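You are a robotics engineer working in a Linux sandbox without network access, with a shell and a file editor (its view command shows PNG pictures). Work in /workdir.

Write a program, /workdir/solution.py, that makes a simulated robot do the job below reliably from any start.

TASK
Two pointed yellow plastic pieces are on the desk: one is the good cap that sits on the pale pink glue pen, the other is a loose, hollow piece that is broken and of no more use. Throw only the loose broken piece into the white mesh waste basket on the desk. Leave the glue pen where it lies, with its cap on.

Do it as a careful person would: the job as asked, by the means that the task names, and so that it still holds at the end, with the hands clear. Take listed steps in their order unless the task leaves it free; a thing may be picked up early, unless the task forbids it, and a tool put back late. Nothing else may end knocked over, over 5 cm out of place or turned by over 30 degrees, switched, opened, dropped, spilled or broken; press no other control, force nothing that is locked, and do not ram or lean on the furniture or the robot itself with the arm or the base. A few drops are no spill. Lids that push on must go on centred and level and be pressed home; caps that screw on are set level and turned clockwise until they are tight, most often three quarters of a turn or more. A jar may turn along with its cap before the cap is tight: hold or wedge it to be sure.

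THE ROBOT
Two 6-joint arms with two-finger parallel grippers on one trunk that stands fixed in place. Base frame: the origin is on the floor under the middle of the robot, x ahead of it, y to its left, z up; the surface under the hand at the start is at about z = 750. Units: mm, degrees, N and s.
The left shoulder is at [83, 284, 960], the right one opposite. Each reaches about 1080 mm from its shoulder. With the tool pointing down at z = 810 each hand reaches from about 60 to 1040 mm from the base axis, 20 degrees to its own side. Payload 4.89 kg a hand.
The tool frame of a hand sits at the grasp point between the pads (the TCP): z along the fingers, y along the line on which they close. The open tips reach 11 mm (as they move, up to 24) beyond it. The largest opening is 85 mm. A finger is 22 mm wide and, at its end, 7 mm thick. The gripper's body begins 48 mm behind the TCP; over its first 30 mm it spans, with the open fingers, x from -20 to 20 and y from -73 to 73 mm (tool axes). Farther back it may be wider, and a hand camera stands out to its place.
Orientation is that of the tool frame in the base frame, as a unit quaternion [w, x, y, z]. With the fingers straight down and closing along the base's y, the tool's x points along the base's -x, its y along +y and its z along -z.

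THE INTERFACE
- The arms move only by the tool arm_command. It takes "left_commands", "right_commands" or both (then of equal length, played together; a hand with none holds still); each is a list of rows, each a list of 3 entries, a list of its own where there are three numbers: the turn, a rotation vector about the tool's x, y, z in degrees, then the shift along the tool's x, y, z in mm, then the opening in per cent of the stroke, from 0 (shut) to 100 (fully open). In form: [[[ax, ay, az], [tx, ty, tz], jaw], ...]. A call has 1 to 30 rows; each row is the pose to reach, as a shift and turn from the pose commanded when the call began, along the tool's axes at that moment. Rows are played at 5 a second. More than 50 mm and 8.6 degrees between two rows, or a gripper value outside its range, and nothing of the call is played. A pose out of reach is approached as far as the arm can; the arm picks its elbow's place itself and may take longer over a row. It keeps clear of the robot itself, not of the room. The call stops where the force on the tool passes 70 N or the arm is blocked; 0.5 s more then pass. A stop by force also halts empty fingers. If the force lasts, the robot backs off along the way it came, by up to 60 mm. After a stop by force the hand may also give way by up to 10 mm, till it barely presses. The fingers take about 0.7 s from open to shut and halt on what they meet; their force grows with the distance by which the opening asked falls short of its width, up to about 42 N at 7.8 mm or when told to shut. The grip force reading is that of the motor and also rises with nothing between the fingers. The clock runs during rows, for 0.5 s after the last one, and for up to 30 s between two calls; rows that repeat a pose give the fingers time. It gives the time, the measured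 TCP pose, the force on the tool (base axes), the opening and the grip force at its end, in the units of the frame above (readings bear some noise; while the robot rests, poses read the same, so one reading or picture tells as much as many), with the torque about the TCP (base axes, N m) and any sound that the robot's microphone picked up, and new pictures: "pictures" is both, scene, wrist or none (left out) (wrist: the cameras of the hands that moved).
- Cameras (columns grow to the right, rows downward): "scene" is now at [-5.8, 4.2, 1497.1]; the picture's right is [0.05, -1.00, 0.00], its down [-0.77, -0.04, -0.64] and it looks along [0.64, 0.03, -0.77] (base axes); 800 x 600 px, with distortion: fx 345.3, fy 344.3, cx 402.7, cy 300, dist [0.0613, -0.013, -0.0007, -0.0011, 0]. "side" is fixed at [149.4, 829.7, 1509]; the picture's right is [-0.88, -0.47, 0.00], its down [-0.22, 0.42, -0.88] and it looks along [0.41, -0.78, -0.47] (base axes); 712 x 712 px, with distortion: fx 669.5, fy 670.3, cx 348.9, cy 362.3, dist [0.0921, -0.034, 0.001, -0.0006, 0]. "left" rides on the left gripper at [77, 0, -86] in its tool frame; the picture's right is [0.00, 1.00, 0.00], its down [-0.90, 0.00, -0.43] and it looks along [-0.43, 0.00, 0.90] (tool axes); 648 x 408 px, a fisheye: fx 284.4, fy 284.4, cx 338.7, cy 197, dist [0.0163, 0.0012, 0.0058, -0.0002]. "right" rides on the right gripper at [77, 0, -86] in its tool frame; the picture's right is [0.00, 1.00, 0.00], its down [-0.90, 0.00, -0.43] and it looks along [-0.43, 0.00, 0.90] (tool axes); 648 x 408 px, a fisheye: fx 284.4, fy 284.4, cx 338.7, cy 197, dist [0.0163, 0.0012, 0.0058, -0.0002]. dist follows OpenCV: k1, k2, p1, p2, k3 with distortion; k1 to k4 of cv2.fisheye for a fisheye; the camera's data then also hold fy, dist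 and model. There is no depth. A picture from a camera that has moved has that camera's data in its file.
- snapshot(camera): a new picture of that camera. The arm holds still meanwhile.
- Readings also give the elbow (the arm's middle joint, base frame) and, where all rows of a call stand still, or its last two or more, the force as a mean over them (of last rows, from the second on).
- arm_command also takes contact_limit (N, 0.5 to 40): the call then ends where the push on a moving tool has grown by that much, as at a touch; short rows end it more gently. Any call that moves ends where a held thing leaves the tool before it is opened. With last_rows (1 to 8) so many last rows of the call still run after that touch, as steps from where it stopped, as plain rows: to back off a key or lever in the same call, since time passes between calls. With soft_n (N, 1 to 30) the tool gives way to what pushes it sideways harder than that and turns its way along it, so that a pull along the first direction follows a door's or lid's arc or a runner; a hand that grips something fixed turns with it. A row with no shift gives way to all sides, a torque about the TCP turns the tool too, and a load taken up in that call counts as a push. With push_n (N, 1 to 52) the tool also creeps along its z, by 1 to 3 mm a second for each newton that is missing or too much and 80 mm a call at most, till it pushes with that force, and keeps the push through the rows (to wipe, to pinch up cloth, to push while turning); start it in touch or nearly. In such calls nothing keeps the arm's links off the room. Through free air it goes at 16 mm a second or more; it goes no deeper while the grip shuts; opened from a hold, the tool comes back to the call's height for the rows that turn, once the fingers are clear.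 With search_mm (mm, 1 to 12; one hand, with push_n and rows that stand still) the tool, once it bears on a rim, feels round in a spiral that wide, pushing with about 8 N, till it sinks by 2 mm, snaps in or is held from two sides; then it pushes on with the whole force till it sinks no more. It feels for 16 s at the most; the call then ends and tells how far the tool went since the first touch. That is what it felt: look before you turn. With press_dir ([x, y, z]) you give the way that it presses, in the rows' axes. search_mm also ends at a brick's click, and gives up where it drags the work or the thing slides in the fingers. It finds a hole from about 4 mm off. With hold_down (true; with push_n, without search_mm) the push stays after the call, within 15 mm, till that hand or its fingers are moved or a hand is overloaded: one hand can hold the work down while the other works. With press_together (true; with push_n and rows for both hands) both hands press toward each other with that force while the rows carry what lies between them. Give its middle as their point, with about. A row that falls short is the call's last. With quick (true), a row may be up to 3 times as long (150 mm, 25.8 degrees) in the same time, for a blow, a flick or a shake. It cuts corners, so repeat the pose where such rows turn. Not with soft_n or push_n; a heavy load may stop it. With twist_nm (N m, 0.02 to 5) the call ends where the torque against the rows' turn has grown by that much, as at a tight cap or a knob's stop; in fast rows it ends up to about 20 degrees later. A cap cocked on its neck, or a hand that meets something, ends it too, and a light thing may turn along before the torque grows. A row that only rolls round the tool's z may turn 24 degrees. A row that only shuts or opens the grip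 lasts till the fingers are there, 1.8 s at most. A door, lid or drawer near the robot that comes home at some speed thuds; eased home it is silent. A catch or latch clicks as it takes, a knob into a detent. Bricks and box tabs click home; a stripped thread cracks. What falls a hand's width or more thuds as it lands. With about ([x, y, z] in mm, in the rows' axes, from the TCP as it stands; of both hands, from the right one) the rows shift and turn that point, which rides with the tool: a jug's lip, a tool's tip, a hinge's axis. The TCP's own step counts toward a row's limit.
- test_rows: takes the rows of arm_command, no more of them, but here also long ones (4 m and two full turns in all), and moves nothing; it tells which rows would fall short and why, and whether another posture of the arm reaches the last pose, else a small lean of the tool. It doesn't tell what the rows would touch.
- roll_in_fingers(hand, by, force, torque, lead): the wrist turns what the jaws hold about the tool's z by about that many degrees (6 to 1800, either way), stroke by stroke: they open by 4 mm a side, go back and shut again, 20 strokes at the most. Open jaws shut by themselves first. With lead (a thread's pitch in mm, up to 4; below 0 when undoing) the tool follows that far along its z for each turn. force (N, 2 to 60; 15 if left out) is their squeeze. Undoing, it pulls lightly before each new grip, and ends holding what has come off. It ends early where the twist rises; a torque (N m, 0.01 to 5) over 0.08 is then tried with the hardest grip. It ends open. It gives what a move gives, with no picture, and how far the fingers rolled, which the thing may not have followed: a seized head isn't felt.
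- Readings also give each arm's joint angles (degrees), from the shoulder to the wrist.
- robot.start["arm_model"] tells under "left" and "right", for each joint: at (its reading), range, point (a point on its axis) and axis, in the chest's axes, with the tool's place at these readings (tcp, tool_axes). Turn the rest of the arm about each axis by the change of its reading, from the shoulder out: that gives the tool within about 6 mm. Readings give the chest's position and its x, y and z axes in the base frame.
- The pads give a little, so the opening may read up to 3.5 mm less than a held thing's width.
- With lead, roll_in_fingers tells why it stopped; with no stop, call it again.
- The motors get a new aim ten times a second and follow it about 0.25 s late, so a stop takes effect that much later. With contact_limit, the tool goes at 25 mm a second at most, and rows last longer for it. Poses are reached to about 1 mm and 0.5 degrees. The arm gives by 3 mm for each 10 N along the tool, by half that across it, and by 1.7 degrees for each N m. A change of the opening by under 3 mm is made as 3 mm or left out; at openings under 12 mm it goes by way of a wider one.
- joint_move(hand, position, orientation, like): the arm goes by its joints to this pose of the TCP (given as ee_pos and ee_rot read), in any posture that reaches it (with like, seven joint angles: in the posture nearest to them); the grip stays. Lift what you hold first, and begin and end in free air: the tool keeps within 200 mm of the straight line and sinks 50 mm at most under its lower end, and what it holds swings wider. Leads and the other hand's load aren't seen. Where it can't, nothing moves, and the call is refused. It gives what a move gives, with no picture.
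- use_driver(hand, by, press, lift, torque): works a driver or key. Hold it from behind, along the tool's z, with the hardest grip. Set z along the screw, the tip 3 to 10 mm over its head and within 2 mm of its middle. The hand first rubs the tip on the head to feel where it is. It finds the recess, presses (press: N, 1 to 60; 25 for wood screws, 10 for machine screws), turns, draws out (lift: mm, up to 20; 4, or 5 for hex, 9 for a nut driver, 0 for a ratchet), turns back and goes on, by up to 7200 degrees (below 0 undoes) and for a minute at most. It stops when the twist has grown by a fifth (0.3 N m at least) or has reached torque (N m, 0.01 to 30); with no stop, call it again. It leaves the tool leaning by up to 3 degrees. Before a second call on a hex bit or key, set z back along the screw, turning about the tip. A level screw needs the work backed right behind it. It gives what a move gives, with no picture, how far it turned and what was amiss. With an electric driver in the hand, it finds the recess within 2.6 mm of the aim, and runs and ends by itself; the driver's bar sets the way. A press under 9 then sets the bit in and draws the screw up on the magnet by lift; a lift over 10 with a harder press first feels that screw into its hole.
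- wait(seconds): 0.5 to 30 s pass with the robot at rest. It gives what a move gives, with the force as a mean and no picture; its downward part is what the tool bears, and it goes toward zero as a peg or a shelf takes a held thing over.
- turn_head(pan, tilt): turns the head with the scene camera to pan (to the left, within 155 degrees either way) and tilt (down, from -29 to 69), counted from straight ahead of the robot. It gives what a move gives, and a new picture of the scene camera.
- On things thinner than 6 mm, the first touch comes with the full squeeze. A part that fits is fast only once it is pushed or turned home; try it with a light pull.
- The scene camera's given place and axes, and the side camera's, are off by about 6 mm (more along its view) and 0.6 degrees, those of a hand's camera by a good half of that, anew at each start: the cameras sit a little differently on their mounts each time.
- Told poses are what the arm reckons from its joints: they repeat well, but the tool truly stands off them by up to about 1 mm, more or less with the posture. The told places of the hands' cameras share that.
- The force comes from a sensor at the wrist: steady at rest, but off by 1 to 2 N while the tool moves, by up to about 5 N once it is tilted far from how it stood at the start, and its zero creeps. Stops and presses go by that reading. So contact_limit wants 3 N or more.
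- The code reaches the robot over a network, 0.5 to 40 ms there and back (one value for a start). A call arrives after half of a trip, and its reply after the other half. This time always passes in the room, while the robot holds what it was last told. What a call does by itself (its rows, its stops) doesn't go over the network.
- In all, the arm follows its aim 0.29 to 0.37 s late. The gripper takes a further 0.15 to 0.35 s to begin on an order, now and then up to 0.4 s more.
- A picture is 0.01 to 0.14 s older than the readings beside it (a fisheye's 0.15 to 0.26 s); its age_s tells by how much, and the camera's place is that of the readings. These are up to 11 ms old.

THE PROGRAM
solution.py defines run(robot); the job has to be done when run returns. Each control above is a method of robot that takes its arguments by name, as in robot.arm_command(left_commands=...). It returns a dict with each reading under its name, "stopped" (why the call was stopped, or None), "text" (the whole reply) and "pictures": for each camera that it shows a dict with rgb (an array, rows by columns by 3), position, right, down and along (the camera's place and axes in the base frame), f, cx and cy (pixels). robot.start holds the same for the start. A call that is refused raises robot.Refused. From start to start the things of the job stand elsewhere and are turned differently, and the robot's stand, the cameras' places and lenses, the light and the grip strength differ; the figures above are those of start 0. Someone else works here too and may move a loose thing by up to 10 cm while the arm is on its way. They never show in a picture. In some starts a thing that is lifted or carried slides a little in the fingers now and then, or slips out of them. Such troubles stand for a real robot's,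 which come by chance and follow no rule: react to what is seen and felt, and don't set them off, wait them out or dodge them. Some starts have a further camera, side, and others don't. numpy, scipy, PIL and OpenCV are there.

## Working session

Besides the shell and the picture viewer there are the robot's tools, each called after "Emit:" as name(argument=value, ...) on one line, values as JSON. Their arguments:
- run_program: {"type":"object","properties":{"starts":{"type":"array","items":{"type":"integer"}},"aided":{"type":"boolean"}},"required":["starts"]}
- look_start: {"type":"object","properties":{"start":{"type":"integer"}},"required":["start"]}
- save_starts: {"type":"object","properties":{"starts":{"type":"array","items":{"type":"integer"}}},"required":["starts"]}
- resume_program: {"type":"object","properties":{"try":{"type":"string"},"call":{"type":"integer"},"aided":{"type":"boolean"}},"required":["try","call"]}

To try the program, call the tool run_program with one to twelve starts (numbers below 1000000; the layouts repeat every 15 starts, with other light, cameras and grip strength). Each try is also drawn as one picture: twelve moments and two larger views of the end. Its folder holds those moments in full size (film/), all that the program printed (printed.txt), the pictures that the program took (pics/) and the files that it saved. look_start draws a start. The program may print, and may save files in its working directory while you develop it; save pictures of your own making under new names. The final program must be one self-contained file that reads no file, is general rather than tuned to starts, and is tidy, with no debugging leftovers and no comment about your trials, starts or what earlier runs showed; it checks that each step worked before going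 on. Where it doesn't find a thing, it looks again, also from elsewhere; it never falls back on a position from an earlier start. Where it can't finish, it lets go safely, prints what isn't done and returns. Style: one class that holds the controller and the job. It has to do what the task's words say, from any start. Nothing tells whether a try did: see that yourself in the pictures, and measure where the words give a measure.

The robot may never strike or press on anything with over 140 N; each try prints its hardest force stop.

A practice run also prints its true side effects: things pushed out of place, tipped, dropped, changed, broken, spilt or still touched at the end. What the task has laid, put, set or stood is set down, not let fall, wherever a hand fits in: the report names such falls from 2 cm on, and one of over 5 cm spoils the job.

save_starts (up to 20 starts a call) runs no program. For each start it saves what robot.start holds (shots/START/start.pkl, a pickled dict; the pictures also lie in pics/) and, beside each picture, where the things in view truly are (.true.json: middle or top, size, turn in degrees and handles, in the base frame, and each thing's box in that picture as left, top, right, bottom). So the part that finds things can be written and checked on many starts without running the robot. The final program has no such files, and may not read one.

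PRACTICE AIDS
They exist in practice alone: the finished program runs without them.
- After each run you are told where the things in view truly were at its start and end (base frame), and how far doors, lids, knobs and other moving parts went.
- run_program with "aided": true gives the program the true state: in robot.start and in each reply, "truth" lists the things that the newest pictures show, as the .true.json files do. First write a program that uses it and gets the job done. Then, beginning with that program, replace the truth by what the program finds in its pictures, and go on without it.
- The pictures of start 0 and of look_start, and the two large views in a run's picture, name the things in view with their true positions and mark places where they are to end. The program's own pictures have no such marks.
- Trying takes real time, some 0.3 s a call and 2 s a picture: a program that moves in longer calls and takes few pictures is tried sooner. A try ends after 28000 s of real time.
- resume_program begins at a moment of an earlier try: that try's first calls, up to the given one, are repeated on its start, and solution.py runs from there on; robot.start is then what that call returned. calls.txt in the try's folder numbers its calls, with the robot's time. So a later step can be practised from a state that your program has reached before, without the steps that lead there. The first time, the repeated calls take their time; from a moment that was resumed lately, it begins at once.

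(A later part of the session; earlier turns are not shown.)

Emit:
run_program(starts=[0,1,2,3,4,5,6,7,8,9,10,11], aided=true)

```text
start 0: the program ran to its end; ended at 28 s after 14 calls; force stops 0; side effects: none; picture: runs/003_start0/film.png
truly, at the start (base frame, mm): empty tool sheath middle [816.0, 338.0, 754.0], turned -55.0 degrees; waste paper basket middle [474.0, 44.0, 895.0], turned 88.0 degrees; glue pen middle [848.0, 350.0, 757.0], turned -147.0 degrees
truly, at the end (base frame, mm): empty tool sheath middle [487.0, 47.0, 758.0], turned 3.0 degrees; waste paper basket middle [474.0, 44.0, 895.0], turned 88.0 degrees; glue pen middle [852.0, 353.0, 757.0], turned -144.0 degrees; brayer drum middle [675.0, 135.0, 763.0], turned to -0.0 degrees (shut 0.0, open 360.0); journal pen middle [662.0, -129.0, 756.0], turned 2.0 degrees; tweezer leg middle [726.0, -17.0, 754.0], turned to -0.0 degrees (shut 0.0, open 3.0); tweezers middle [734.0, -23.0, 750.0], turned -47.0 degrees; brayer roller middle [675.0, 205.0, 758.0], turned -90.0 degrees
truly, parts that move: tape runner roller turns from 0 (shut) to 360 (open) degrees: -0 at the start, -0 to -0 on the way, -0 at the end; brayer drum turns from 0 (shut) to 360 (open) degrees: -0 at the start, -0 to -0 on the way, -0 at the end; tweezer leg turns from 0 (shut) to 3 (open) degrees: -0 at the start, -0 to -0 on the way, -0 at the end
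start 0.0 [438.6, 348.9, 1285.5] [0.0, 0.0, 0.0] 85.2 0.1 None [816.0, 338.0, 754.0] -55.0 [474.0, 44.0, 895.0] []
aside 3.1 [438.7, 348.8, 1285.5] [0.1, -0.3, -0.5] 85.2 0.0 None [816.0, 338.0, 754.0] -55.0 [474.0, 44.0, 895.0] []
over 5.6 [680.6, 299.7, 1129.7] [-0.2, 0.3, -0.2] 85.2 0.0 None [816.0, 338.0, 754.0] -55.0 [474.0, 44.0, 895.0] []
near 7.8 [825.4, 325.0, 919.6] [-0.5, 0.0, -0.4] 85.2 0.2 None [816.0, 338.0, 754.0] -55.0 [474.0, 44.0, 895.0] []
hover 9.9 [825.4, 324.9, 820.4] [0.0, 0.1, -0.1] 27.6 0.0 None [816.0, 338.0, 754.0] -55.0 [474.0, 44.0, 895.0] []
low 11.0 [825.0, 324.9, 795.3] [-0.2, 0.1, -0.1] 27.6 0.1 None [816.0, 338.0, 754.0] -55.0 [474.0, 44.0, 895.0] []
touch 13.1 [825.4, 325.0, 773.8] [-0.7, 0.0, 1.0] 27.6 0.0 stopped in row 8 (left hand): the force on the tool changed by as much as was asked; the commanded pose now lies on the row's line, as far along as the tool got [816.0, 338.0, 754.0] -55.0 [474.0, 44.0, 895.0] ["stopped in row 8 (left hand): the force on the tool changed by as much as was asked; the commanded pose now lies on the row's line, as far along as the tool got"]
up 14.1 [825.2, 324.8, 775.9] [-0.2, 0.1, -0.2] 27.6 0.0 None [816.0, 338.0, 754.0] -55.0 [474.0, 44.0, 895.0] []
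shut 15.6 [825.3, 324.8, 775.9] [-0.2, -0.1, -0.2] 20.4 20.3 None [816.0, 338.0, 754.0] -55.0 [474.0, 44.0, 895.0] []
lift 17.0 [825.1, 324.8, 829.6] [-0.1, 0.2, -0.5] 20.4 20.1 None [816.0, 338.0, 808.0] -55.0 [474.0, 44.0, 895.0] []
rise 19.5 [774.2, 323.9, 1120.2] [-0.7, -0.2, -0.4] 19.7 17.5 None [761.0, 324.0, 1098.0] 0.0 [474.0, 44.0, 895.0] []
carry 22.4 [492.1, 43.4, 1118.7] [-0.1, -0.3, -0.4] 19.7 17.3 None [479.0, 43.0, 1097.0] 0.0 [474.0, 44.0, 895.0] []
in 24.1 [482.3, 43.9, 978.2] [0.0, 0.0, -0.1] 19.7 17.5 None [469.0, 44.0, 957.0] 0.0 [474.0, 44.0, 895.0] []
open 26.1 [482.3, 43.9, 978.2] [-0.2, 0.0, -0.1] 42.7 0.1 None [487.0, 47.0, 758.0] 3.0 [474.0, 44.0, 895.0] ['heard: thud']
out 27.8 [522.1, 43.9, 1119.2] [-0.3, -0.4, -0.6] 85.2 0.0 None [487.0, 47.0, 758.0] 3.0 [474.0, 44.0, 895.0] []

start 1: the program ran to its end; ended at 28 s after 14 calls; force stops 0; side effects: none; picture: runs/003_start1/film.png
truly, at the start (base frame, mm): empty tool sheath middle [766.0, 338.0, 754.0], turned -55.0 degrees; waste paper basket middle [434.0, -61.0, 895.0], turned -78.0 degrees; glue pen middle [798.0, 350.0, 757.0], turned -147.0 degrees
truly, at the end (base frame, mm): empty tool sheath middle [765.0, 338.0, 754.0], turned -55.0 degrees; waste paper basket middle [434.0, -61.0, 895.0], turned -78.0 degrees; glue pen middle [799.0, 350.0, 757.0], turned 33.0 degrees; journal pen middle [612.0, -129.0, 756.0], turned 2.0 degrees; pen cap middle [616.0, -186.0, 756.0], turned 2.0 degrees; tweezer leg middle [676.0, -17.0, 754.0], turned to -0.0 degrees (shut 0.0, open 3.0); tweezers middle [684.0, -22.0, 750.0], turned -47.0 degrees; brayer drum middle [625.0, 135.0, 763.0], turned to -0.0 degrees (shut 0.0, open 360.0); leaf-shaped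 ink pad lid middle [727.0, -98.0, 763.0], turned -117.0 degrees; leaf-shaped ink pad middle [727.0, -98.0, 757.0], turned -117.0 degrees; album ring middle [676.0, -218.0, 752.0], turned -90.0 degrees; metal charm middle [728.0, -66.0, 752.0], turned -94.0 degrees
truly, parts that move: brayer drum turns from 0 (shut) to 360 (open) degrees: -0 at the start, -0 to -0 on the way, -0 at the end; tape runner roller turns from 0 (shut) to 360 (open) degrees: -0 at the start, -0 to -0 on the way, -0 at the end; tweezer leg turns from 0 (shut) to 3 (open) degrees: -0 at the start, -0 to -0 on the way, -0 at the end; album ring half turns from 0 (shut) to 100 (open) degrees: 0 at the start, 0 to 0 on the way, 0 at the end
start 0.0 [321.8, 217.9, 1323.8] [0.0, 0.0, 0.0] 85.1 0.0 None [766.0, 338.0, 754.0] -55.0 [434.0, -61.0, 895.0] []
aside 2.9 [321.8, 217.8, 1323.8] [0.2, -0.1, 1.0] 85.1 0.1 None [766.0, 338.0, 754.0] -55.0 [434.0, -61.0, 895.0] []
over 6.0 [679.8, 300.2, 1129.2] [0.4, -0.1, 0.6] 85.1 0.1 None [766.0, 338.0, 754.0] -55.0 [434.0, -61.0, 895.0] []
near 8.2 [774.8, 325.1, 919.4] [0.2, -0.5, 0.3] 85.1 0.0 None [766.0, 338.0, 754.0] -55.0 [434.0, -61.0, 895.0] []
hover 9.7 [774.5, 324.8, 820.1] [-0.2, 0.3, 1.1] 28.5 0.0 None [766.0, 338.0, 754.0] -55.0 [434.0, -61.0, 895.0] []
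low 10.8 [774.7, 324.8, 794.9] [0.6, 0.5, 0.7] 28.5 0.0 None [766.0, 338.0, 754.0] -55.0 [434.0, -61.0, 895.0] []
touch 12.6 [774.9, 324.9, 779.9] [0.7, -0.2, 0.6] 28.5 0.1 stopped in row 6 (left hand): the force on the tool changed by as much as was asked; the commanded pose now lies on the row's line, as far along as the tool got [766.0, 338.0, 754.0] -55.0 [434.0, -61.0, 895.0] ["stopped in row 6 (left hand): the force on the tool changed by as much as was asked; the commanded pose now lies on the row's line, as far along as the tool got"]
up 13.7 [775.2, 324.8, 782.2] [1.0, -0.1, 0.5] 28.5 0.0 None [766.0, 338.0, 754.0] -55.0 [434.0, -61.0, 895.0] []
shut 15.3 [775.3, 325.0, 782.8] [0.6, 0.8, 1.9] 16.3 0.1 None [765.0, 338.0, 754.0] -55.0 [434.0, -61.0, 895.0] []
lift 16.8 [774.8, 324.9, 830.3] [0.8, 0.1, 0.4] 16.3 0.1 None [765.0, 338.0, 754.0] -55.0 [434.0, -61.0, 895.0] []
rise 19.3 [724.8, 325.0, 1120.4] [-0.3, -0.3, 0.4] 16.3 0.0 None [765.0, 338.0, 754.0] -55.0 [434.0, -61.0, 895.0] []
carry 22.6 [453.7, -61.1, 1120.0] [0.8, -0.3, 0.4] 16.3 0.1 None [765.0, 338.0, 754.0] -55.0 [434.0, -61.0, 895.0] []
in 24.3 [443.8, -61.1, 980.7] [0.3, 0.3, 0.4] 16.3 0.2 None [765.0, 338.0, 754.0] -55.0 [434.0, -61.0, 895.0] []
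open 26.3 [443.8, -61.2, 980.6] [0.2, 0.6, -0.1] 42.5 0.1 None [765.0, 338.0, 754.0] -55.0 [434.0, -61.0, 895.0] []
out 28.0 [483.9, -60.7, 1120.3] [0.3, 0.7, 1.3] 84.7 0.1 None [765.0, 338.0, 754.0] -55.0 [434.0, -61.0, 895.0] []

start 2: the program ran to its end; ended at 29 s after 14 calls; force stops 0; side effects: none; picture: runs/003_start2/film.png
truly, at the start (base frame, mm): empty tool sheath middle [766.0, 338.0, 754.0], turned -55.0 degrees; waste paper basket middle [413.0, -60.0, 895.0], turned -3.0 degrees; glue pen middle [798.0, 350.0, 757.0], turned -147.0 degrees
truly, at the end (base frame, mm): empty tool sheath middle [765.0, 338.0, 754.0], turned -55.0 degrees; waste paper basket middle [413.0, -60.0, 895.0], turned -3.0 degrees; glue pen middle [799.0, 350.0, 757.0], turned 33.0 degrees; journal pen middle [612.0, -129.0, 756.0], turned 2.0 degrees; pen cap middle [616.0, -186.0, 756.0], turned 2.0 degrees; tweezer leg middle [676.0, -17.0, 754.0], turned to -0.0 degrees (shut 0.0, open 3.0); tweezers middle [684.0, -22.0, 750.0], turned -47.0 degrees; brayer drum middle [625.0, 135.0, 763.0], turned to -0.0 degrees (shut 0.0, open 360.0); leaf-shaped ink pad lid middle [727.0, -98.0, 763.0], turned -117.0 degrees
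truly, parts that move: brayer drum turns from 0 (shut) to 360 (open) degrees: -0 at the start, -0 to -0 on the way, -0 at the end; tape runner roller turns from 0 (shut) to 360 (open) degrees: -0 at the start, -0 to -0 on the way, -0 at the end; tweezer leg turns from 0 (shut) to 3 (open) degrees: -0 at the start, -0 to -0 on the way, -0 at the end; album ring half turns from 0 (shut) to 100 (open) degrees: 0 at the start, 0 to 0 on the way, 0 at the end
start 0.0 [443.6, 342.2, 1276.4] [0.0, 0.0, 0.0] 85.0 0.0 None [766.0, 338.0, 754.0] -55.0 [413.0, -60.0, 895.0] []
aside 3.0 [443.6, 342.2, 1276.4] [-0.4, 0.1, 0.4] 85.0 0.0 None [766.0, 338.0, 754.0] -55.0 [413.0, -60.0, 895.0] []
over 5.5 [680.3, 299.9, 1129.8] [-0.3, 0.6, 0.2] 85.0 0.1 None [766.0, 338.0, 754.0] -55.0 [413.0, -60.0, 895.0] []
near 7.8 [774.3, 325.0, 920.0] [-0.2, 0.3, 0.5] 85.0 0.1 None [766.0, 338.0, 754.0] -55.0 [413.0, -60.0, 895.0] []
hover 10.0 [775.1, 324.9, 819.8] [-0.5, 0.4, 0.4] 28.3 0.0 None [766.0, 338.0, 754.0] -55.0 [413.0, -60.0, 895.0] []
low 11.1 [774.2, 324.6, 795.3] [0.2, 0.6, 0.3] 28.3 0.0 None [766.0, 338.0, 754.0] -55.0 [413.0, -60.0, 895.0] []
touch 12.9 [774.6, 324.6, 781.0] [-0.2, 0.0, 0.8] 28.3 0.0 stopped in row 6 (left hand): the force on the tool changed by as much as was asked; the commanded pose now lies on the row's line, as far along as the tool got [766.0, 338.0, 754.0] -55.0 [413.0, -60.0, 895.0] ["stopped in row 6 (left hand): the force on the tool changed by as much as was asked; the commanded pose now lies on the row's line, as far along as the tool got"]
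up 14.0 [774.7, 324.9, 783.1] [-0.3, 0.2, -0.1] 28.3 0.1 None [766.0, 338.0, 754.0] -55.0 [413.0, -60.0, 895.0] []
shut 15.7 [774.7, 324.9, 783.6] [-0.1, 0.3, 1.2] 16.4 0.0 None [765.0, 338.0, 754.0] -55.0 [413.0, -60.0, 895.0] []
lift 17.2 [775.5, 324.8, 830.3] [0.1, -0.2, -0.3] 16.4 0.1 None [765.0, 338.0, 754.0] -55.0 [413.0, -60.0, 895.0] []
rise 19.7 [725.5, 324.8, 1120.1] [0.2, 0.4, 0.0] 16.4 0.1 None [765.0, 338.0, 754.0] -55.0 [413.0, -60.0, 895.0] []
carry 23.2 [433.9, -59.5, 1120.9] [0.2, 0.6, 0.2] 16.4 0.1 None [765.0, 338.0, 754.0] -55.0 [413.0, -60.0, 895.0] []
in 25.0 [423.1, -59.9, 980.3] [0.3, 0.5, 0.7] 16.4 0.0 None [765.0, 338.0, 754.0] -55.0 [413.0, -60.0, 895.0] []
open 26.9 [423.1, -59.9, 980.3] [0.5, 0.1, 0.5] 42.3 0.0 None [765.0, 338.0, 754.0] -55.0 [413.0, -60.0, 895.0] []
out 28.6 [463.1, -59.7, 1120.2] [0.5, 0.2, -0.5] 84.7 0.0 None [765.0, 338.0, 754.0] -55.0 [413.0, -60.0, 895.0] []

start 3: the program ran to its end; ended at 28 s after 14 calls; force stops 0; side effects: none; picture: runs/003_start3/film.png
truly, at the start (base frame, mm): empty tool sheath middle [766.0, 288.0, 754.0], turned -55.0 degrees; waste paper basket middle [420.0, -53.0, 895.0], turned -11.0 degrees; glue pen middle [798.0, 300.0, 757.0], turned -147.0 degrees
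truly, at the end (base frame, mm): empty tool sheath middle [766.0, 288.0, 754.0], turned -55.0 degrees; waste paper basket middle [420.0, -53.0, 895.0], turned -11.0 degrees; glue pen middle [799.0, 301.0, 757.0], turned 34.0 degrees; journal pen middle [612.0, -179.0, 756.0], turned 2.0 degrees; brayer drum middle [625.0, 85.0, 763.0], turned to -0.0 degrees (shut 0.0, open 360.0); tweezer leg middle [676.0, -67.0, 754.0], turned to -0.0 degrees (shut 0.0, open 3.0); tweezers middle [684.0, -72.0, 750.0], turned -47.0 degrees; pen cap middle [616.0, -236.0, 756.0], turned 2.0 degrees; leaf-shaped ink pad lid middle [727.0, -147.0, 763.0], turned -117.0 degrees
truly, parts that move: brayer drum turns from 0 (shut) to 360 (open) degrees: -0 at the start, -0 to -0 on the way, -0 at the end; tape runner roller turns from 0 (shut) to 360 (open) degrees: -0 at the start, -0 to -0 on the way, -0 at the end; tweezer leg turns from 0 (shut) to 3 (open) degrees: -0 at the start, -0 to -0 on the way, -0 at the end; album ring half turns from 0 (shut) to 100 (open) degrees: 0 at the start, 0 to 0 on the way, 0 at the end
start 0.0 [397.6, 258.7, 1300.4] [0.0, 0.0, 0.0] 85.1 0.1 None [766.0, 288.0, 754.0] -55.0 [420.0, -53.0, 895.0] []
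aside 3.3 [397.7, 258.7, 1300.5] [0.0, -0.2, -0.1] 85.1 0.1 None [766.0, 288.0, 754.0] -55.0 [420.0, -53.0, 895.0] []
over 6.0 [680.2, 300.0, 1129.5] [0.1, 0.2, -0.5] 85.1 0.0 None [766.0, 288.0, 754.0] -55.0 [420.0, -53.0, 895.0] []
near 8.2 [775.2, 275.4, 920.0] [0.0, -0.2, 0.0] 85.1 0.0 None [766.0, 288.0, 754.0] -55.0 [420.0, -53.0, 895.0] []
hover 10.3 [775.5, 275.3, 820.1] [0.3, -0.2, 0.3] 28.3 0.1 None [766.0, 288.0, 754.0] -55.0 [420.0, -53.0, 895.0] []
low 11.3 [775.0, 275.0, 794.5] [0.1, 0.1, 0.5] 28.3 0.1 None [766.0, 288.0, 754.0] -55.0 [420.0, -53.0, 895.0] []
touch 13.2 [775.2, 275.2, 779.9] [0.1, -0.1, 0.6] 28.3 0.0 stopped in row 6 (left hand): the force on the tool changed by as much as was asked; the commanded pose now lies on the row's line, as far along as the tool got [766.0, 288.0, 754.0] -55.0 [420.0, -53.0, 895.0] ["stopped in row 6 (left hand): the force on the tool changed by as much as was asked; the commanded pose now lies on the row's line, as far along as the tool got"]
up 14.2 [775.1, 275.3, 782.0] [0.2, -0.1, 0.1] 28.3 0.1 None [766.0, 288.0, 754.0] -55.0 [420.0, -53.0, 895.0] []
shut 15.8 [775.2, 275.3, 782.4] [0.0, 0.4, 1.1] 16.5 0.5 None [766.0, 288.0, 754.0] -55.0 [420.0, -53.0, 895.0] []
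lift 17.3 [775.3, 275.2, 830.5] [0.3, 0.1, -0.5] 16.5 0.1 None [766.0, 288.0, 754.0] -55.0 [420.0, -53.0, 895.0] []
rise 19.8 [724.6, 274.9, 1120.3] [-0.2, 0.3, 0.0] 16.5 0.0 None [766.0, 288.0, 754.0] -55.0 [420.0, -53.0, 895.0] []
carry 22.8 [440.1, -53.2, 1120.1] [0.5, 0.2, -0.4] 16.5 0.1 None [766.0, 288.0, 754.0] -55.0 [420.0, -53.0, 895.0] []
in 24.5 [430.4, -53.0, 980.0] [0.3, 0.0, 0.3] 16.5 0.2 None [766.0, 288.0, 754.0] -55.0 [420.0, -53.0, 895.0] []
open 26.5 [430.4, -52.9, 980.1] [0.4, -0.5, 0.2] 42.3 0.1 None [766.0, 288.0, 754.0] -55.0 [420.0, -53.0, 895.0] []
out 28.2 [469.6, -53.0, 1120.4] [-0.1, -0.1, -0.1] 85.1 0.0 None [766.0, 288.0, 754.0] -55.0 [420.0, -53.0, 895.0] []

start 4: the program ran to its end; ended at 28 s after 14 calls; force stops 0; side effects: none; picture: runs/003_start4/film.png
truly, at the start (base frame, mm): empty tool sheath middle [766.0, 388.0, 754.0], turned -55.0 degrees; waste paper basket middle [420.0, 4.0, 895.0], turned -79.0 degrees; glue pen middle [798.0, 400.0, 757.0], turned -147.0 degrees
truly, at the end (base frame, mm): empty tool sheath middle [766.0, 388.0, 754.0], turned -55.0 degrees; waste paper basket middle [420.0, 4.0, 895.0], turned -79.0 degrees; glue pen middle [799.0, 400.0, 757.0], turned 33.0 degrees; journal pen middle [612.0, -79.0, 756.0], turned 2.0 degrees; pen cap middle [616.0, -136.0, 756.0], turned 2.0 degrees; tweezer leg middle [676.0, 33.0, 754.0], turned to -0.0 degrees (shut 0.0, open 3.0); tweezers middle [684.0, 28.0, 750.0], turned -47.0 degrees; brayer drum middle [625.0, 185.0, 763.0], turned to -0.0 degrees (shut 0.0, open 360.0); leaf-shaped ink pad lid middle [727.0, -48.0, 763.0], turned -117.0 degrees; leaf-shaped ink pad middle [727.0, -48.0, 757.0], turned -117.0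 degrees
truly, parts that move: brayer drum turns from 0 (shut) to 360 (open) degrees: -0 at the start, -0 to -0 on the way, -0 at the end; tape runner roller turns from 0 (shut) to 360 (open) degrees: -0 at the start, -0 to -0 on the way, -0 at the end; tweezer leg turns from 0 (shut) to 3 (open) degrees: -0 at the start, -0 to -0 on the way, -0 at the end; album ring half turns from 0 (shut) to 100 (open) degrees: 0 at the start, 0 to 0 on the way, 0 at the end
start 0.0 [373.7, 291.6, 1324.8] [0.0, 0.0, 0.0] 85.2 0.0 None [766.0, 388.0, 754.0] -55.0 [420.0, 4.0, 895.0] []
aside 3.1 [373.7, 291.6, 1324.8] [0.1, -0.4, 0.1] 85.2 0.2 None [766.0, 388.0, 754.0] -55.0 [420.0, 4.0, 895.0] []
over 6.1 [680.0, 300.0, 1129.8] [-0.3, -0.5, 0.6] 85.2 0.0 None [766.0, 388.0, 754.0] -55.0 [420.0, 4.0, 895.0] []
near 8.4 [774.8, 375.6, 919.8] [0.3, -0.2, 0.5] 85.2 0.1 None [766.0, 388.0, 754.0] -55.0 [420.0, 4.0, 895.0] []
hover 9.9 [774.9, 375.7, 820.3] [0.2, -0.3, 0.7] 28.4 0.0 None [766.0, 388.0, 754.0] -55.0 [420.0, 4.0, 895.0] []
low 11.0 [775.0, 375.3, 795.1] [0.7, 0.0, -0.4] 28.4 0.1 None [766.0, 388.0, 754.0] -55.0 [420.0, 4.0, 895.0] []
touch 12.7 [775.1, 375.5, 780.9] [0.1, -0.7, 0.5] 28.4 0.1 stopped in row 6 (left hand): the force on the tool changed by as much as was asked; the commanded pose now lies on the row's line, as far along as the tool got [766.0, 388.0, 754.0] -55.0 [420.0, 4.0, 895.0] ["stopped in row 6 (left hand): the force on the tool changed by as much as was asked; the commanded pose now lies on the row's line, as far along as the tool got"]
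up 13.8 [775.2, 375.5, 783.3] [0.5, -0.5, -0.4] 28.4 0.1 None [766.0, 388.0, 754.0] -55.0 [420.0, 4.0, 895.0] []
shut 15.5 [775.2, 375.5, 783.3] [0.3, -0.5, -0.5] 16.4 0.0 None [766.0, 388.0, 754.0] -55.0 [420.0, 4.0, 895.0] []
lift 17.0 [775.1, 374.8, 830.2] [0.7, -0.1, -0.5] 16.4 0.1 None [766.0, 388.0, 754.0] -55.0 [420.0, 4.0, 895.0] []
rise 19.5 [725.1, 374.4, 1120.0] [1.8, -1.1, -0.9] 16.4 0.0 None [766.0, 388.0, 754.0] -55.0 [420.0, 4.0, 895.0] []
carry 22.8 [439.8, 3.8, 1119.8] [0.4, 0.3, -0.1] 16.4 0.1 None [766.0, 388.0, 754.0] -55.0 [420.0, 4.0, 895.0] []
in 24.5 [429.5, 3.6, 980.4] [-0.3, -0.6, -0.4] 16.4 0.1 None [766.0, 388.0, 754.0] -55.0 [420.0, 4.0, 895.0] []
open 26.6 [429.5, 3.6, 980.3] [-0.4, -0.7, -0.5] 42.4 0.1 None [766.0, 388.0, 754.0] -55.0 [420.0, 4.0, 895.0] []
out 28.3 [470.0, 3.5, 1120.2] [0.8, 0.2, 0.2] 84.8 0.1 None [766.0, 388.0, 754.0] -55.0 [420.0, 4.0, 895.0] []

start 5: the program ran to its end; ended at 28 s after 14 calls; force stops 0; side effects: none; picture: runs/003_start5/film.png
truly, at the start (base frame, mm): empty tool sheath middle [766.0, 338.0, 754.0], turned -55.0 degrees; waste paper basket middle [429.0, -122.0, 895.0], turned -173.0 degrees; glue pen middle [798.0, 350.0, 757.0], turned -147.0 degrees
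truly, at the end (base frame, mm): empty tool sheath middle [766.0, 338.0, 754.0], turned -55.0 degrees; waste paper basket middle [429.0, -122.0, 895.0], turned -173.0 degrees; glue pen middle [799.0, 351.0, 757.0], turned 34.0 degrees; journal pen middle [612.0, -129.0, 756.0], turned 2.0 degrees; pen cap middle [616.0, -186.0, 756.0], turned 2.0 degrees; album ring middle [676.0, -218.0, 752.0], turned -90.0 degrees; tweezer leg middle [676.0, -17.0, 754.0], turned to -0.0 degrees (shut 0.0, open 3.0); tweezers middle [684.0, -22.0, 750.0], turned -47.0 degrees; leaf-shaped ink pad lid middle [727.0, -97.0, 763.0], turned -117.0 degrees; album ring half middle [677.0, -247.0, 752.0], turned to 0.0 degrees (shut 0.0, open 100.0); leaf-shaped ink pad middle [727.0, -98.0, 757.0], turned -117.0 degrees; metal charm middle [728.0, -66.0, 752.0], turned -94.0 degrees
truly, parts that move: brayer drum turns from 0 (shut) to 360 (open) degrees: -0 at the start, -0 to -0 on the way, -0 at the end; tape runner roller turns from 0 (shut) to 360 (open) degrees: -0 at the start, -0 to -0 on the way, -0 at the end; tweezer leg turns from 0 (shut) to 3 (open) degrees: -0 at the start, -0 to -0 on the way, -0 at the end; album ring half turns from 0 (shut) to 100 (open) degrees: 0 at the start, 0 to 0 on the way, 0 at the end
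start 0.0 [326.6, 209.3, 1334.5] [0.0, 0.0, 0.0] 85.1 0.0 None [766.0, 338.0, 754.0] -55.0 [429.0, -122.0, 895.0] []
aside 3.1 [326.8, 209.1, 1334.5] [0.4, 0.5, 0.1] 85.1 0.1 None [766.0, 338.0, 754.0] -55.0 [429.0, -122.0, 895.0] []
over 6.1 [680.2, 299.9, 1129.3] [0.4, 0.1, 0.8] 85.1 0.1 None [766.0, 338.0, 754.0] -55.0 [429.0, -122.0, 895.0] []
near 8.3 [775.1, 324.6, 919.8] [0.1, 0.3, 0.1] 85.1 0.0 None [766.0, 338.0, 754.0] -55.0 [429.0, -122.0, 895.0] []
hover 9.8 [775.0, 324.0, 819.2] [0.1, 0.2, 0.7] 28.4 0.1 None [766.0, 338.0, 754.0] -55.0 [429.0, -122.0, 895.0] []
low 10.8 [775.1, 324.1, 794.7] [0.3, 0.0, 0.0] 28.4 0.0 None [766.0, 338.0, 754.0] -55.0 [429.0, -122.0, 895.0] []
touch 12.6 [774.9, 324.2, 779.5] [-0.5, -0.3, 1.1] 28.4 0.0 stopped in row 6 (left hand): the force on the tool changed by as much as was asked; the commanded pose now lies on the row's line, as far along as the tool got [766.0, 338.0, 754.0] -55.0 [429.0, -122.0, 895.0] ["stopped in row 6 (left hand): the force on the tool changed by as much as was asked; the commanded pose now lies on the row's line, as far along as the tool got"]
up 13.6 [775.0, 324.1, 781.9] [0.0, -0.1, 0.3] 28.4 0.0 None [766.0, 338.0, 754.0] -55.0 [429.0, -122.0, 895.0] []
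shut 15.2 [775.2, 324.2, 782.4] [0.1, 0.2, 2.2] 16.5 0.0 None [766.0, 338.0, 754.0] -55.0 [429.0, -122.0, 895.0] []
lift 16.6 [774.9, 325.1, 829.9] [0.0, 0.7, 0.2] 16.5 0.0 None [766.0, 338.0, 754.0] -55.0 [429.0, -122.0, 895.0] []
rise 19.1 [725.5, 324.9, 1120.3] [0.0, 0.6, -0.1] 16.5 0.1 None [766.0, 338.0, 754.0] -55.0 [429.0, -122.0, 895.0] []
carry 22.7 [448.6, -121.7, 1120.7] [-0.2, 0.3, 0.5] 16.5 0.0 None [766.0, 338.0, 754.0] -55.0 [429.0, -122.0, 895.0] []
in 24.3 [438.8, -121.2, 980.7] [-0.1, 0.4, 0.8] 16.5 0.1 None [766.0, 338.0, 754.0] -55.0 [429.0, -122.0, 895.0] []
open 26.2 [438.8, -121.1, 980.8] [-0.1, 0.6, 0.9] 42.2 0.1 None [766.0, 338.0, 754.0] -55.0 [429.0, -122.0, 895.0] []
out 27.8 [478.7, -121.2, 1120.5] [0.0, 0.1, 0.2] 85.1 0.1 None [766.0, 338.0, 754.0] -55.0 [429.0, -122.0, 895.0] []

start 6: the program ran to its end; ended at 29 s after 14 calls; force stops 0; side effects: none; picture: runs/003_start6/film.png
truly, at the start (base frame, mm): empty tool sheath middle [816.0, 388.0, 754.0], turned -55.0 degrees; waste paper basket middle [471.0, -92.0, 895.0], turned -5.0 degrees; glue pen middle [848.0, 400.0, 757.0], turned -147.0 degrees
truly, at the end (base frame, mm): empty tool sheath middle [791.0, 371.0, 754.0], turned -57.0 degrees; waste paper basket middle [471.0, -92.0, 895.0], turned -5.0 degrees; glue pen middle [849.0, 400.0, 757.0], turned 33.0 degrees; journal pen middle [662.0, -79.0, 756.0], turned 2.0 degrees; pen cap middle [666.0, -136.0, 756.0], turned 2.0 degrees; album ring middle [726.0, -168.0, 752.0], turned -90.0 degrees; album ring half middle [727.0, -198.0, 752.0], turned to 0.0 degrees (shut 0.0, open 100.0); tweezer leg middle [726.0, 33.0, 754.0], turned to -0.0 degrees (shut 0.0, open 3.0); tweezers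 middle [734.0, 27.0, 750.0], turned -47.0 degrees; leaf-shaped ink pad lid middle [777.0, -48.0, 763.0], turned -117.0 degrees; leaf-shaped ink pad middle [777.0, -48.0, 757.0], turned -117.0 degrees
truly, parts that move: brayer drum turns from 0 (shut) to 360 (open) degrees: -0 at the start, -0 to -0 on the way, -0 at the end; tape runner roller turns from 0 (shut) to 360 (open) degrees: -0 at the start, -0 to -0 on the way, -0 at the end; album ring half turns from 0 (shut) to 100 (open) degrees: 0 at the start, 0 to 0 on the way, 0 at the end; tweezer leg turns from 0 (shut) to 3 (open) degrees: -0 at the start, -0 to -0 on the way, -0 at the end
start 0.0 [376.4, 289.2, 1348.5] [0.0, 0.0, 0.0] 85.1 0.0 None [816.0, 388.0, 754.0] -55.0 [471.0, -92.0, 895.0] []
aside 2.9 [376.4, 289.2, 1348.5] [0.1, 0.2, -0.3] 85.1 0.0 None [816.0, 388.0, 754.0] -55.0 [471.0, -92.0, 895.0] []
over 5.8 [680.7, 300.2, 1129.4] [-0.1, 0.1, -0.1] 85.1 0.0 None [816.0, 388.0, 754.0] -55.0 [471.0, -92.0, 895.0] []
near 8.1 [825.5, 375.5, 919.8] [-0.3, -0.4, -0.1] 85.1 0.1 None [816.0, 388.0, 754.0] -55.0 [471.0, -92.0, 895.0] []
hover 10.2 [825.4, 375.3, 819.9] [0.2, 0.2, 0.0] 27.5 0.0 None [816.0, 388.0, 754.0] -55.0 [471.0, -92.0, 895.0] []
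low 11.2 [825.3, 375.2, 795.3] [-0.3, 0.2, 0.3] 27.5 0.0 None [791.0, 371.0, 754.0] -57.0 [471.0, -92.0, 895.0] []
touch 13.0 [825.5, 375.2, 779.8] [-0.9, 0.0, 1.8] 27.5 0.1 stopped in row 6 (left hand): the force on the tool changed by as much as was asked; the commanded pose now lies on the row's line, as far along as the tool got [791.0, 371.0, 754.0] -57.0 [471.0, -92.0, 895.0] ["stopped in row 6 (left hand): the force on the tool changed by as much as was asked; the commanded pose now lies on the row's line, as far along as the tool got"]
up 14.1 [825.6, 375.2, 782.0] [0.0, 0.2, 0.0] 27.5 0.1 None [791.0, 371.0, 754.0] -57.0 [471.0, -92.0, 895.0] []
shut 15.7 [825.6, 375.2, 782.0] [-0.1, 0.3, 0.0] 15.7 0.0 None [791.0, 371.0, 754.0] -57.0 [471.0, -92.0, 895.0] []
lift 17.2 [825.0, 375.3, 830.0] [0.1, 0.1, -0.6] 15.7 0.0 None [791.0, 371.0, 754.0] -57.0 [471.0, -92.0, 895.0] []
rise 19.7 [774.6, 375.7, 1120.4] [-0.1, 0.4, -0.4] 15.7 0.0 None [791.0, 371.0, 754.0] -57.0 [471.0, -92.0, 895.0] []
carry 23.3 [491.0, -92.6, 1119.6] [0.0, 0.9, -0.2] 15.7 0.0 None [791.0, 371.0, 754.0] -57.0 [471.0, -92.0, 895.0] []
in 25.0 [481.2, -92.3, 979.8] [-0.1, 0.0, 0.4] 15.7 0.1 None [791.0, 371.0, 754.0] -57.0 [471.0, -92.0, 895.0] []
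open 27.1 [481.3, -92.3, 979.9] [-0.3, 0.1, 0.3] 42.9 0.1 None [791.0, 371.0, 754.0] -57.0 [471.0, -92.0, 895.0] []
out 28.8 [521.5, -92.2, 1120.3] [-0.1, 0.4, -0.3] 84.8 0.1 None [791.0, 371.0, 754.0] -57.0 [471.0, -92.0, 895.0] []

start 7: the program ran to its end; ended at 28 s after 14 calls; force stops 0; side effects: none; picture: runs/003_start7/film.png
truly, at the start (base frame, mm): empty tool sheath middle [766.0, 338.0, 754.0], turned -55.0 degrees; waste paper basket middle [431.0, 10.0, 895.0], turned -87.0 degrees; glue pen middle [798.0, 350.0, 757.0], turned -147.0 degrees
truly, at the end (base frame, mm): empty tool sheath middle [749.0, 311.0, 754.0], turned -59.0 degrees; waste paper basket middle [431.0, 10.0, 895.0], turned -87.0 degrees; glue pen middle [801.0, 352.0, 757.0], turned 35.0 degrees; brayer drum middle [625.0, 135.0, 763.0], turned to -0.0 degrees (shut 0.0, open 360.0); journal pen middle [612.0, -129.0, 756.0], turned 2.0 degrees; tweezer leg middle [676.0, -17.0, 754.0], turned to -0.0 degrees (shut 0.0, open 3.0); tweezers middle [684.0, -22.0, 750.0], turned -47.0 degrees; pen cap middle [616.0, -186.0, 756.0], turned 2.0 degrees; brayer roller middle [625.0, 205.0, 758.0], turned -90.0 degrees; leaf-shaped ink pad lid middle [727.0, -98.0, 763.0], turned -117.0 degrees
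truly, parts that move: brayer drum turns from 0 (shut) to 360 (open) degrees: -0 at the start, -0 to -0 on the way, -0 at the end; tape runner roller turns from 0 (shut) to 360 (open) degrees: -0 at the start, -0 to -0 on the way, -0 at the end; tweezer leg turns from 0 (shut) to 3 (open) degrees: -0 at the start, -0 to -0 on the way, -0 at the end
start 0.0 [426.8, 362.8, 1280.7] [0.0, 0.0, 0.0] 85.1 0.0 None [766.0, 338.0, 754.0] -55.0 [431.0, 10.0, 895.0] []
aside 3.3 [427.0, 362.6, 1280.7] [0.2, 0.1, 0.2] 85.1 0.0 None [766.0, 338.0, 754.0] -55.0 [431.0, 10.0, 895.0] []
over 5.7 [680.4, 300.3, 1129.7] [0.3, 0.2, 0.1] 85.1 0.1 None [766.0, 338.0, 754.0] -55.0 [431.0, 10.0, 895.0] []
near 7.9 [775.0, 325.0, 920.3] [-0.3, 0.2, 0.4] 85.1 0.0 None [766.0, 338.0, 754.0] -55.0 [431.0, 10.0, 895.0] []
hover 9.9 [775.7, 324.9, 820.2] [0.0, 0.7, 0.4] 28.1 0.0 None [766.0, 338.0, 754.0] -55.0 [431.0, 10.0, 895.0] []
low 11.0 [774.9, 324.3, 795.4] [-0.2, 0.3, 0.3] 28.1 0.1 None [750.0, 312.0, 754.0] -58.0 [431.0, 10.0, 895.0] []
touch 12.9 [775.4, 324.6, 775.8] [0.1, 0.3, 1.0] 28.1 0.6 stopped in row 7 (left hand): the force on the tool changed by as much as was asked; the commanded pose now lies on the row's line, as far along as the tool got [749.0, 311.0, 754.0] -59.0 [431.0, 10.0, 895.0] ["stopped in row 7 (left hand): the force on the tool changed by as much as was asked; the commanded pose now lies on the row's line, as far along as the tool got"]
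up 14.0 [775.4, 324.3, 777.5] [-0.2, 0.0, 0.0] 28.1 0.0 None [749.0, 311.0, 754.0] -59.0 [431.0, 10.0, 895.0] []
shut 15.6 [775.4, 324.4, 777.5] [0.1, 0.3, 0.4] 16.0 0.1 None [749.0, 311.0, 754.0] -59.0 [431.0, 10.0, 895.0] []
lift 17.0 [775.0, 325.1, 830.2] [-0.1, 0.1, 0.3] 16.0 0.1 None [749.0, 311.0, 754.0] -59.0 [431.0, 10.0, 895.0] []
rise 19.6 [725.3, 325.5, 1120.1] [-0.1, 0.4, 0.1] 16.0 0.1 None [749.0, 311.0, 754.0] -59.0 [431.0, 10.0, 895.0] []
carry 22.6 [450.8, 9.9, 1119.8] [0.3, 0.4, 0.4] 16.0 0.1 None [749.0, 311.0, 754.0] -59.0 [431.0, 10.0, 895.0] []
in 24.2 [440.6, 10.5, 979.7] [-0.2, 0.1, 0.5] 16.0 0.1 None [749.0, 311.0, 754.0] -59.0 [431.0, 10.0, 895.0] []
open 26.3 [440.6, 10.5, 979.9] [0.1, 0.1, 0.6] 43.2 0.1 None [749.0, 311.0, 754.0] -59.0 [431.0, 10.0, 895.0] []
out 27.9 [480.4, 10.6, 1119.8] [-0.2, 0.2, -0.4] 85.1 0.0 None [749.0, 311.0, 754.0] -59.0 [431.0, 10.0, 895.0] []

start 8: the program ran to its end; ended at 27 s after 14 calls; force stops 0; side effects: none; picture: runs/003_start8/film.png
truly, at the start (base frame, mm): empty tool sheath middle [816.0, 288.0, 754.0], turned -55.0 degrees; waste paper basket middle [472.0, -134.0, 895.0], turned -100.0 degrees; glue pen middle [848.0, 300.0, 757.0], turned -147.0 degrees
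truly, at the end (base frame, mm): empty tool sheath middle [816.0, 288.0, 754.0], turned -55.0 degrees; waste paper basket middle [472.0, -134.0, 895.0], turned -100.0 degrees; glue pen middle [849.0, 300.0, 757.0], turned 34.0 degrees; journal pen middle [662.0, -179.0, 756.0], turned 2.0 degrees; pen cap middle [666.0, -236.0, 756.0], turned 2.0 degrees; tweezer leg middle [726.0, -67.0, 754.0], turned to -0.0 degrees (shut 0.0, open 3.0); tweezers middle [734.0, -73.0, 750.0], turned -47.0 degrees; leaf-shaped ink pad lid middle [777.0, -148.0, 763.0], turned -117.0 degrees; album ring middle [726.0, -268.0, 752.0], turned -90.0 degrees; brayer drum middle [675.0, 85.0, 763.0], turned to -0.0 degrees (shut 0.0, open 360.0); leaf-shaped ink pad middle [777.0, -148.0, 757.0], turned -117.0 degrees
truly, parts that move: brayer drum turns from 0 (shut) to 360 (open) degrees: -0 at the start, -0 to -0 on the way, -0 at the end; tape runner roller turns from 0 (shut) to 360 (open) degrees: -0 at the start, -0 to -0 on the way, -0 at the end; tweezer leg turns from 0 (shut) to 3 (open) degrees: -0 at the start, -0 to -0 on the way, -0 at the end; album ring half turns from 0 (shut) to 100 (open) degrees: 0 at the start, 0 to 0 on the way, 0 at the end
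start 0.0 [469.1, 306.7, 1230.8] [0.0, 0.0, 0.0] 85.2 0.1 None [816.0, 288.0, 754.0] -55.0 [472.0, -134.0, 895.0] []
aside 2.9 [469.1, 306.7, 1230.8] [0.4, -0.5, -0.1] 85.2 0.1 None [816.0, 288.0, 754.0] -55.0 [472.0, -134.0, 895.0] []
over 4.9 [679.7, 300.4, 1129.7] [-0.2, -0.3, 0.1] 85.2 0.0 None [816.0, 288.0, 754.0] -55.0 [472.0, -134.0, 895.0] []
near 7.1 [825.3, 274.8, 919.6] [0.1, -0.1, 0.3] 85.2 0.1 None [816.0, 288.0, 754.0] -55.0 [472.0, -134.0, 895.0] []
hover 9.2 [824.6, 275.2, 820.0] [0.0, -0.3, 0.3] 28.0 0.1 None [816.0, 288.0, 754.0] -55.0 [472.0, -134.0, 895.0] []
low 10.2 [824.9, 275.1, 795.1] [-0.1, -0.2, 0.2] 28.0 0.1 None [816.0, 288.0, 754.0] -55.0 [472.0, -134.0, 895.0] []
touch 12.0 [825.1, 275.0, 779.9] [0.3, -0.3, 0.3] 28.0 0.0 stopped in row 6 (left hand): the force on the tool changed by as much as was asked; the commanded pose now lies on the row's line, as far along as the tool got [816.0, 288.0, 754.0] -55.0 [472.0, -134.0, 895.0] ["stopped in row 6 (left hand): the force on the tool changed by as much as was asked; the commanded pose now lies on the row's line, as far along as the tool got"]
up 13.0 [825.3, 275.2, 782.2] [0.4, -0.4, 0.0] 28.0 0.1 None [816.0, 288.0, 754.0] -55.0 [472.0, -134.0, 895.0] []
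shut 14.7 [825.3, 275.2, 782.6] [0.3, -0.4, 1.4] 16.0 0.0 None [816.0, 288.0, 754.0] -55.0 [472.0, -134.0, 895.0] []
lift 16.1 [825.0, 275.1, 830.5] [0.2, -0.3, 0.1] 16.0 0.0 None [816.0, 288.0, 754.0] -55.0 [472.0, -134.0, 895.0] []
rise 18.5 [774.9, 275.0, 1120.7] [0.2, -0.6, 0.0] 16.0 0.0 None [816.0, 288.0, 754.0] -55.0 [472.0, -134.0, 895.0] []
carry 21.9 [491.8, -133.9, 1120.8] [0.4, 0.0, 0.0] 16.0 0.1 None [816.0, 288.0, 754.0] -55.0 [472.0, -134.0, 895.0] []
in 23.6 [481.7, -133.5, 980.0] [0.3, -0.6, 0.6] 16.0 0.0 None [816.0, 288.0, 754.0] -55.0 [472.0, -134.0, 895.0] []
open 25.6 [481.5, -133.6, 981.1] [0.5, -0.4, 0.3] 42.0 0.0 None [816.0, 288.0, 754.0] -55.0 [472.0, -134.0, 895.0] []
out 27.2 [522.0, -133.6, 1120.4] [-0.2, -0.2, -0.3] 85.2 0.0 None [816.0, 288.0, 754.0] -55.0 [472.0, -134.0, 895.0] []

start 9: the program ran to its end; ended at 28 s after 14 calls; force stops 0; side effects: none; picture: runs/003_start9/film.png
truly, at the start (base frame, mm): empty tool sheath middle [766.0, 338.0, 754.0], turned -55.0 degrees; waste paper basket middle [417.0, 0.0, 895.0], turned 96.0 degrees; glue pen middle [798.0, 350.0, 757.0], turned -147.0 degrees
truly, at the end (base frame, mm): empty tool sheath middle [464.0, 3.0, 758.0], turned 7.0 degrees; waste paper basket middle [417.0, 0.0, 895.0], turned 96.0 degrees; glue pen middle [802.0, 353.0, 757.0], turned 35.0 degrees; journal pen middle [612.0, -129.0, 756.0], turned 2.0 degrees; brayer drum middle [625.0, 135.0, 763.0], turned to -0.0 degrees (shut 0.0, open 360.0); tweezer leg middle [676.0, -17.0, 754.0], turned to -0.0 degrees (shut 0.0, open 3.0); tweezers middle [684.0, -22.0, 750.0], turned -47.0 degrees; pen cap middle [616.0, -186.0, 756.0], turned 2.0 degrees
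truly, parts that move: brayer drum turns from 0 (shut) to 360 (open) degrees: -0 at the start, -0 to -0 on the way, -0 at the end; tape runner roller turns from 0 (shut) to 360 (open) degrees: -0 at the start, -0 to -0 on the way, -0 at the end; tweezer leg turns from 0 (shut) to 3 (open) degrees: -0 at the start, -0 to -0 on the way, -0 at the end; album ring half turns from 0 (shut) to 100 (open) degrees: 0 at the start, 0 to 0 on the way, 0 at the end
start 0.0 [320.9, 219.1, 1333.7] [0.0, 0.0, 0.0] 85.1 0.0 None [766.0, 338.0, 754.0] -55.0 [417.0, 0.0, 895.0] []
aside 3.1 [321.0, 218.9, 1333.7] [0.4, 0.8, -0.2] 85.1 0.1 None [766.0, 338.0, 754.0] -55.0 [417.0, 0.0, 895.0] []
over 6.1 [679.9, 300.2, 1129.1] [0.3, 1.3, -0.5] 85.1 0.1 None [766.0, 338.0, 754.0] -55.0 [417.0, 0.0, 895.0] []
near 8.3 [775.0, 325.4, 919.3] [-0.2, 0.9, -0.2] 85.1 0.0 None [766.0, 338.0, 754.0] -55.0 [417.0, 0.0, 895.0] []
hover 9.8 [774.4, 325.3, 819.4] [0.0, 0.6, 0.0] 27.9 0.1 None [766.0, 338.0, 754.0] -55.0 [417.0, 0.0, 895.0] []
low 10.8 [774.4, 325.0, 794.4] [0.4, 0.5, 0.3] 27.9 0.0 None [766.0, 338.0, 754.0] -55.0 [417.0, 0.0, 895.0] []
touch 12.9 [775.0, 325.2, 772.9] [-0.1, 0.7, 1.8] 27.9 0.3 stopped in row 8 (left hand): the force on the tool changed by as much as was asked; the commanded pose now lies on the row's line, as far along as the tool got [766.0, 338.0, 754.0] -55.0 [417.0, 0.0, 895.0] ["stopped in row 8 (left hand): the force on the tool changed by as much as was asked; the commanded pose now lies on the row's line, as far along as the tool got"]
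up 13.9 [775.1, 325.2, 775.1] [0.0, 1.5, -0.2] 27.9 0.0 None [766.0, 338.0, 754.0] -55.0 [417.0, 0.0, 895.0] []
shut 15.5 [775.1, 325.2, 775.1] [0.1, 1.6, -0.2] 20.5 23.0 None [766.0, 338.0, 754.0] -55.0 [417.0, 0.0, 895.0] []
lift 17.0 [774.7, 325.0, 830.2] [-0.3, 1.3, -1.0] 20.5 23.2 None [766.0, 338.0, 809.0] -55.0 [417.0, 0.0, 895.0] []
rise 19.4 [724.5, 324.1, 1120.5] [0.5, 1.2, 0.6] 20.5 23.5 None [708.0, 324.0, 1100.0] 0.0 [417.0, 0.0, 895.0] []
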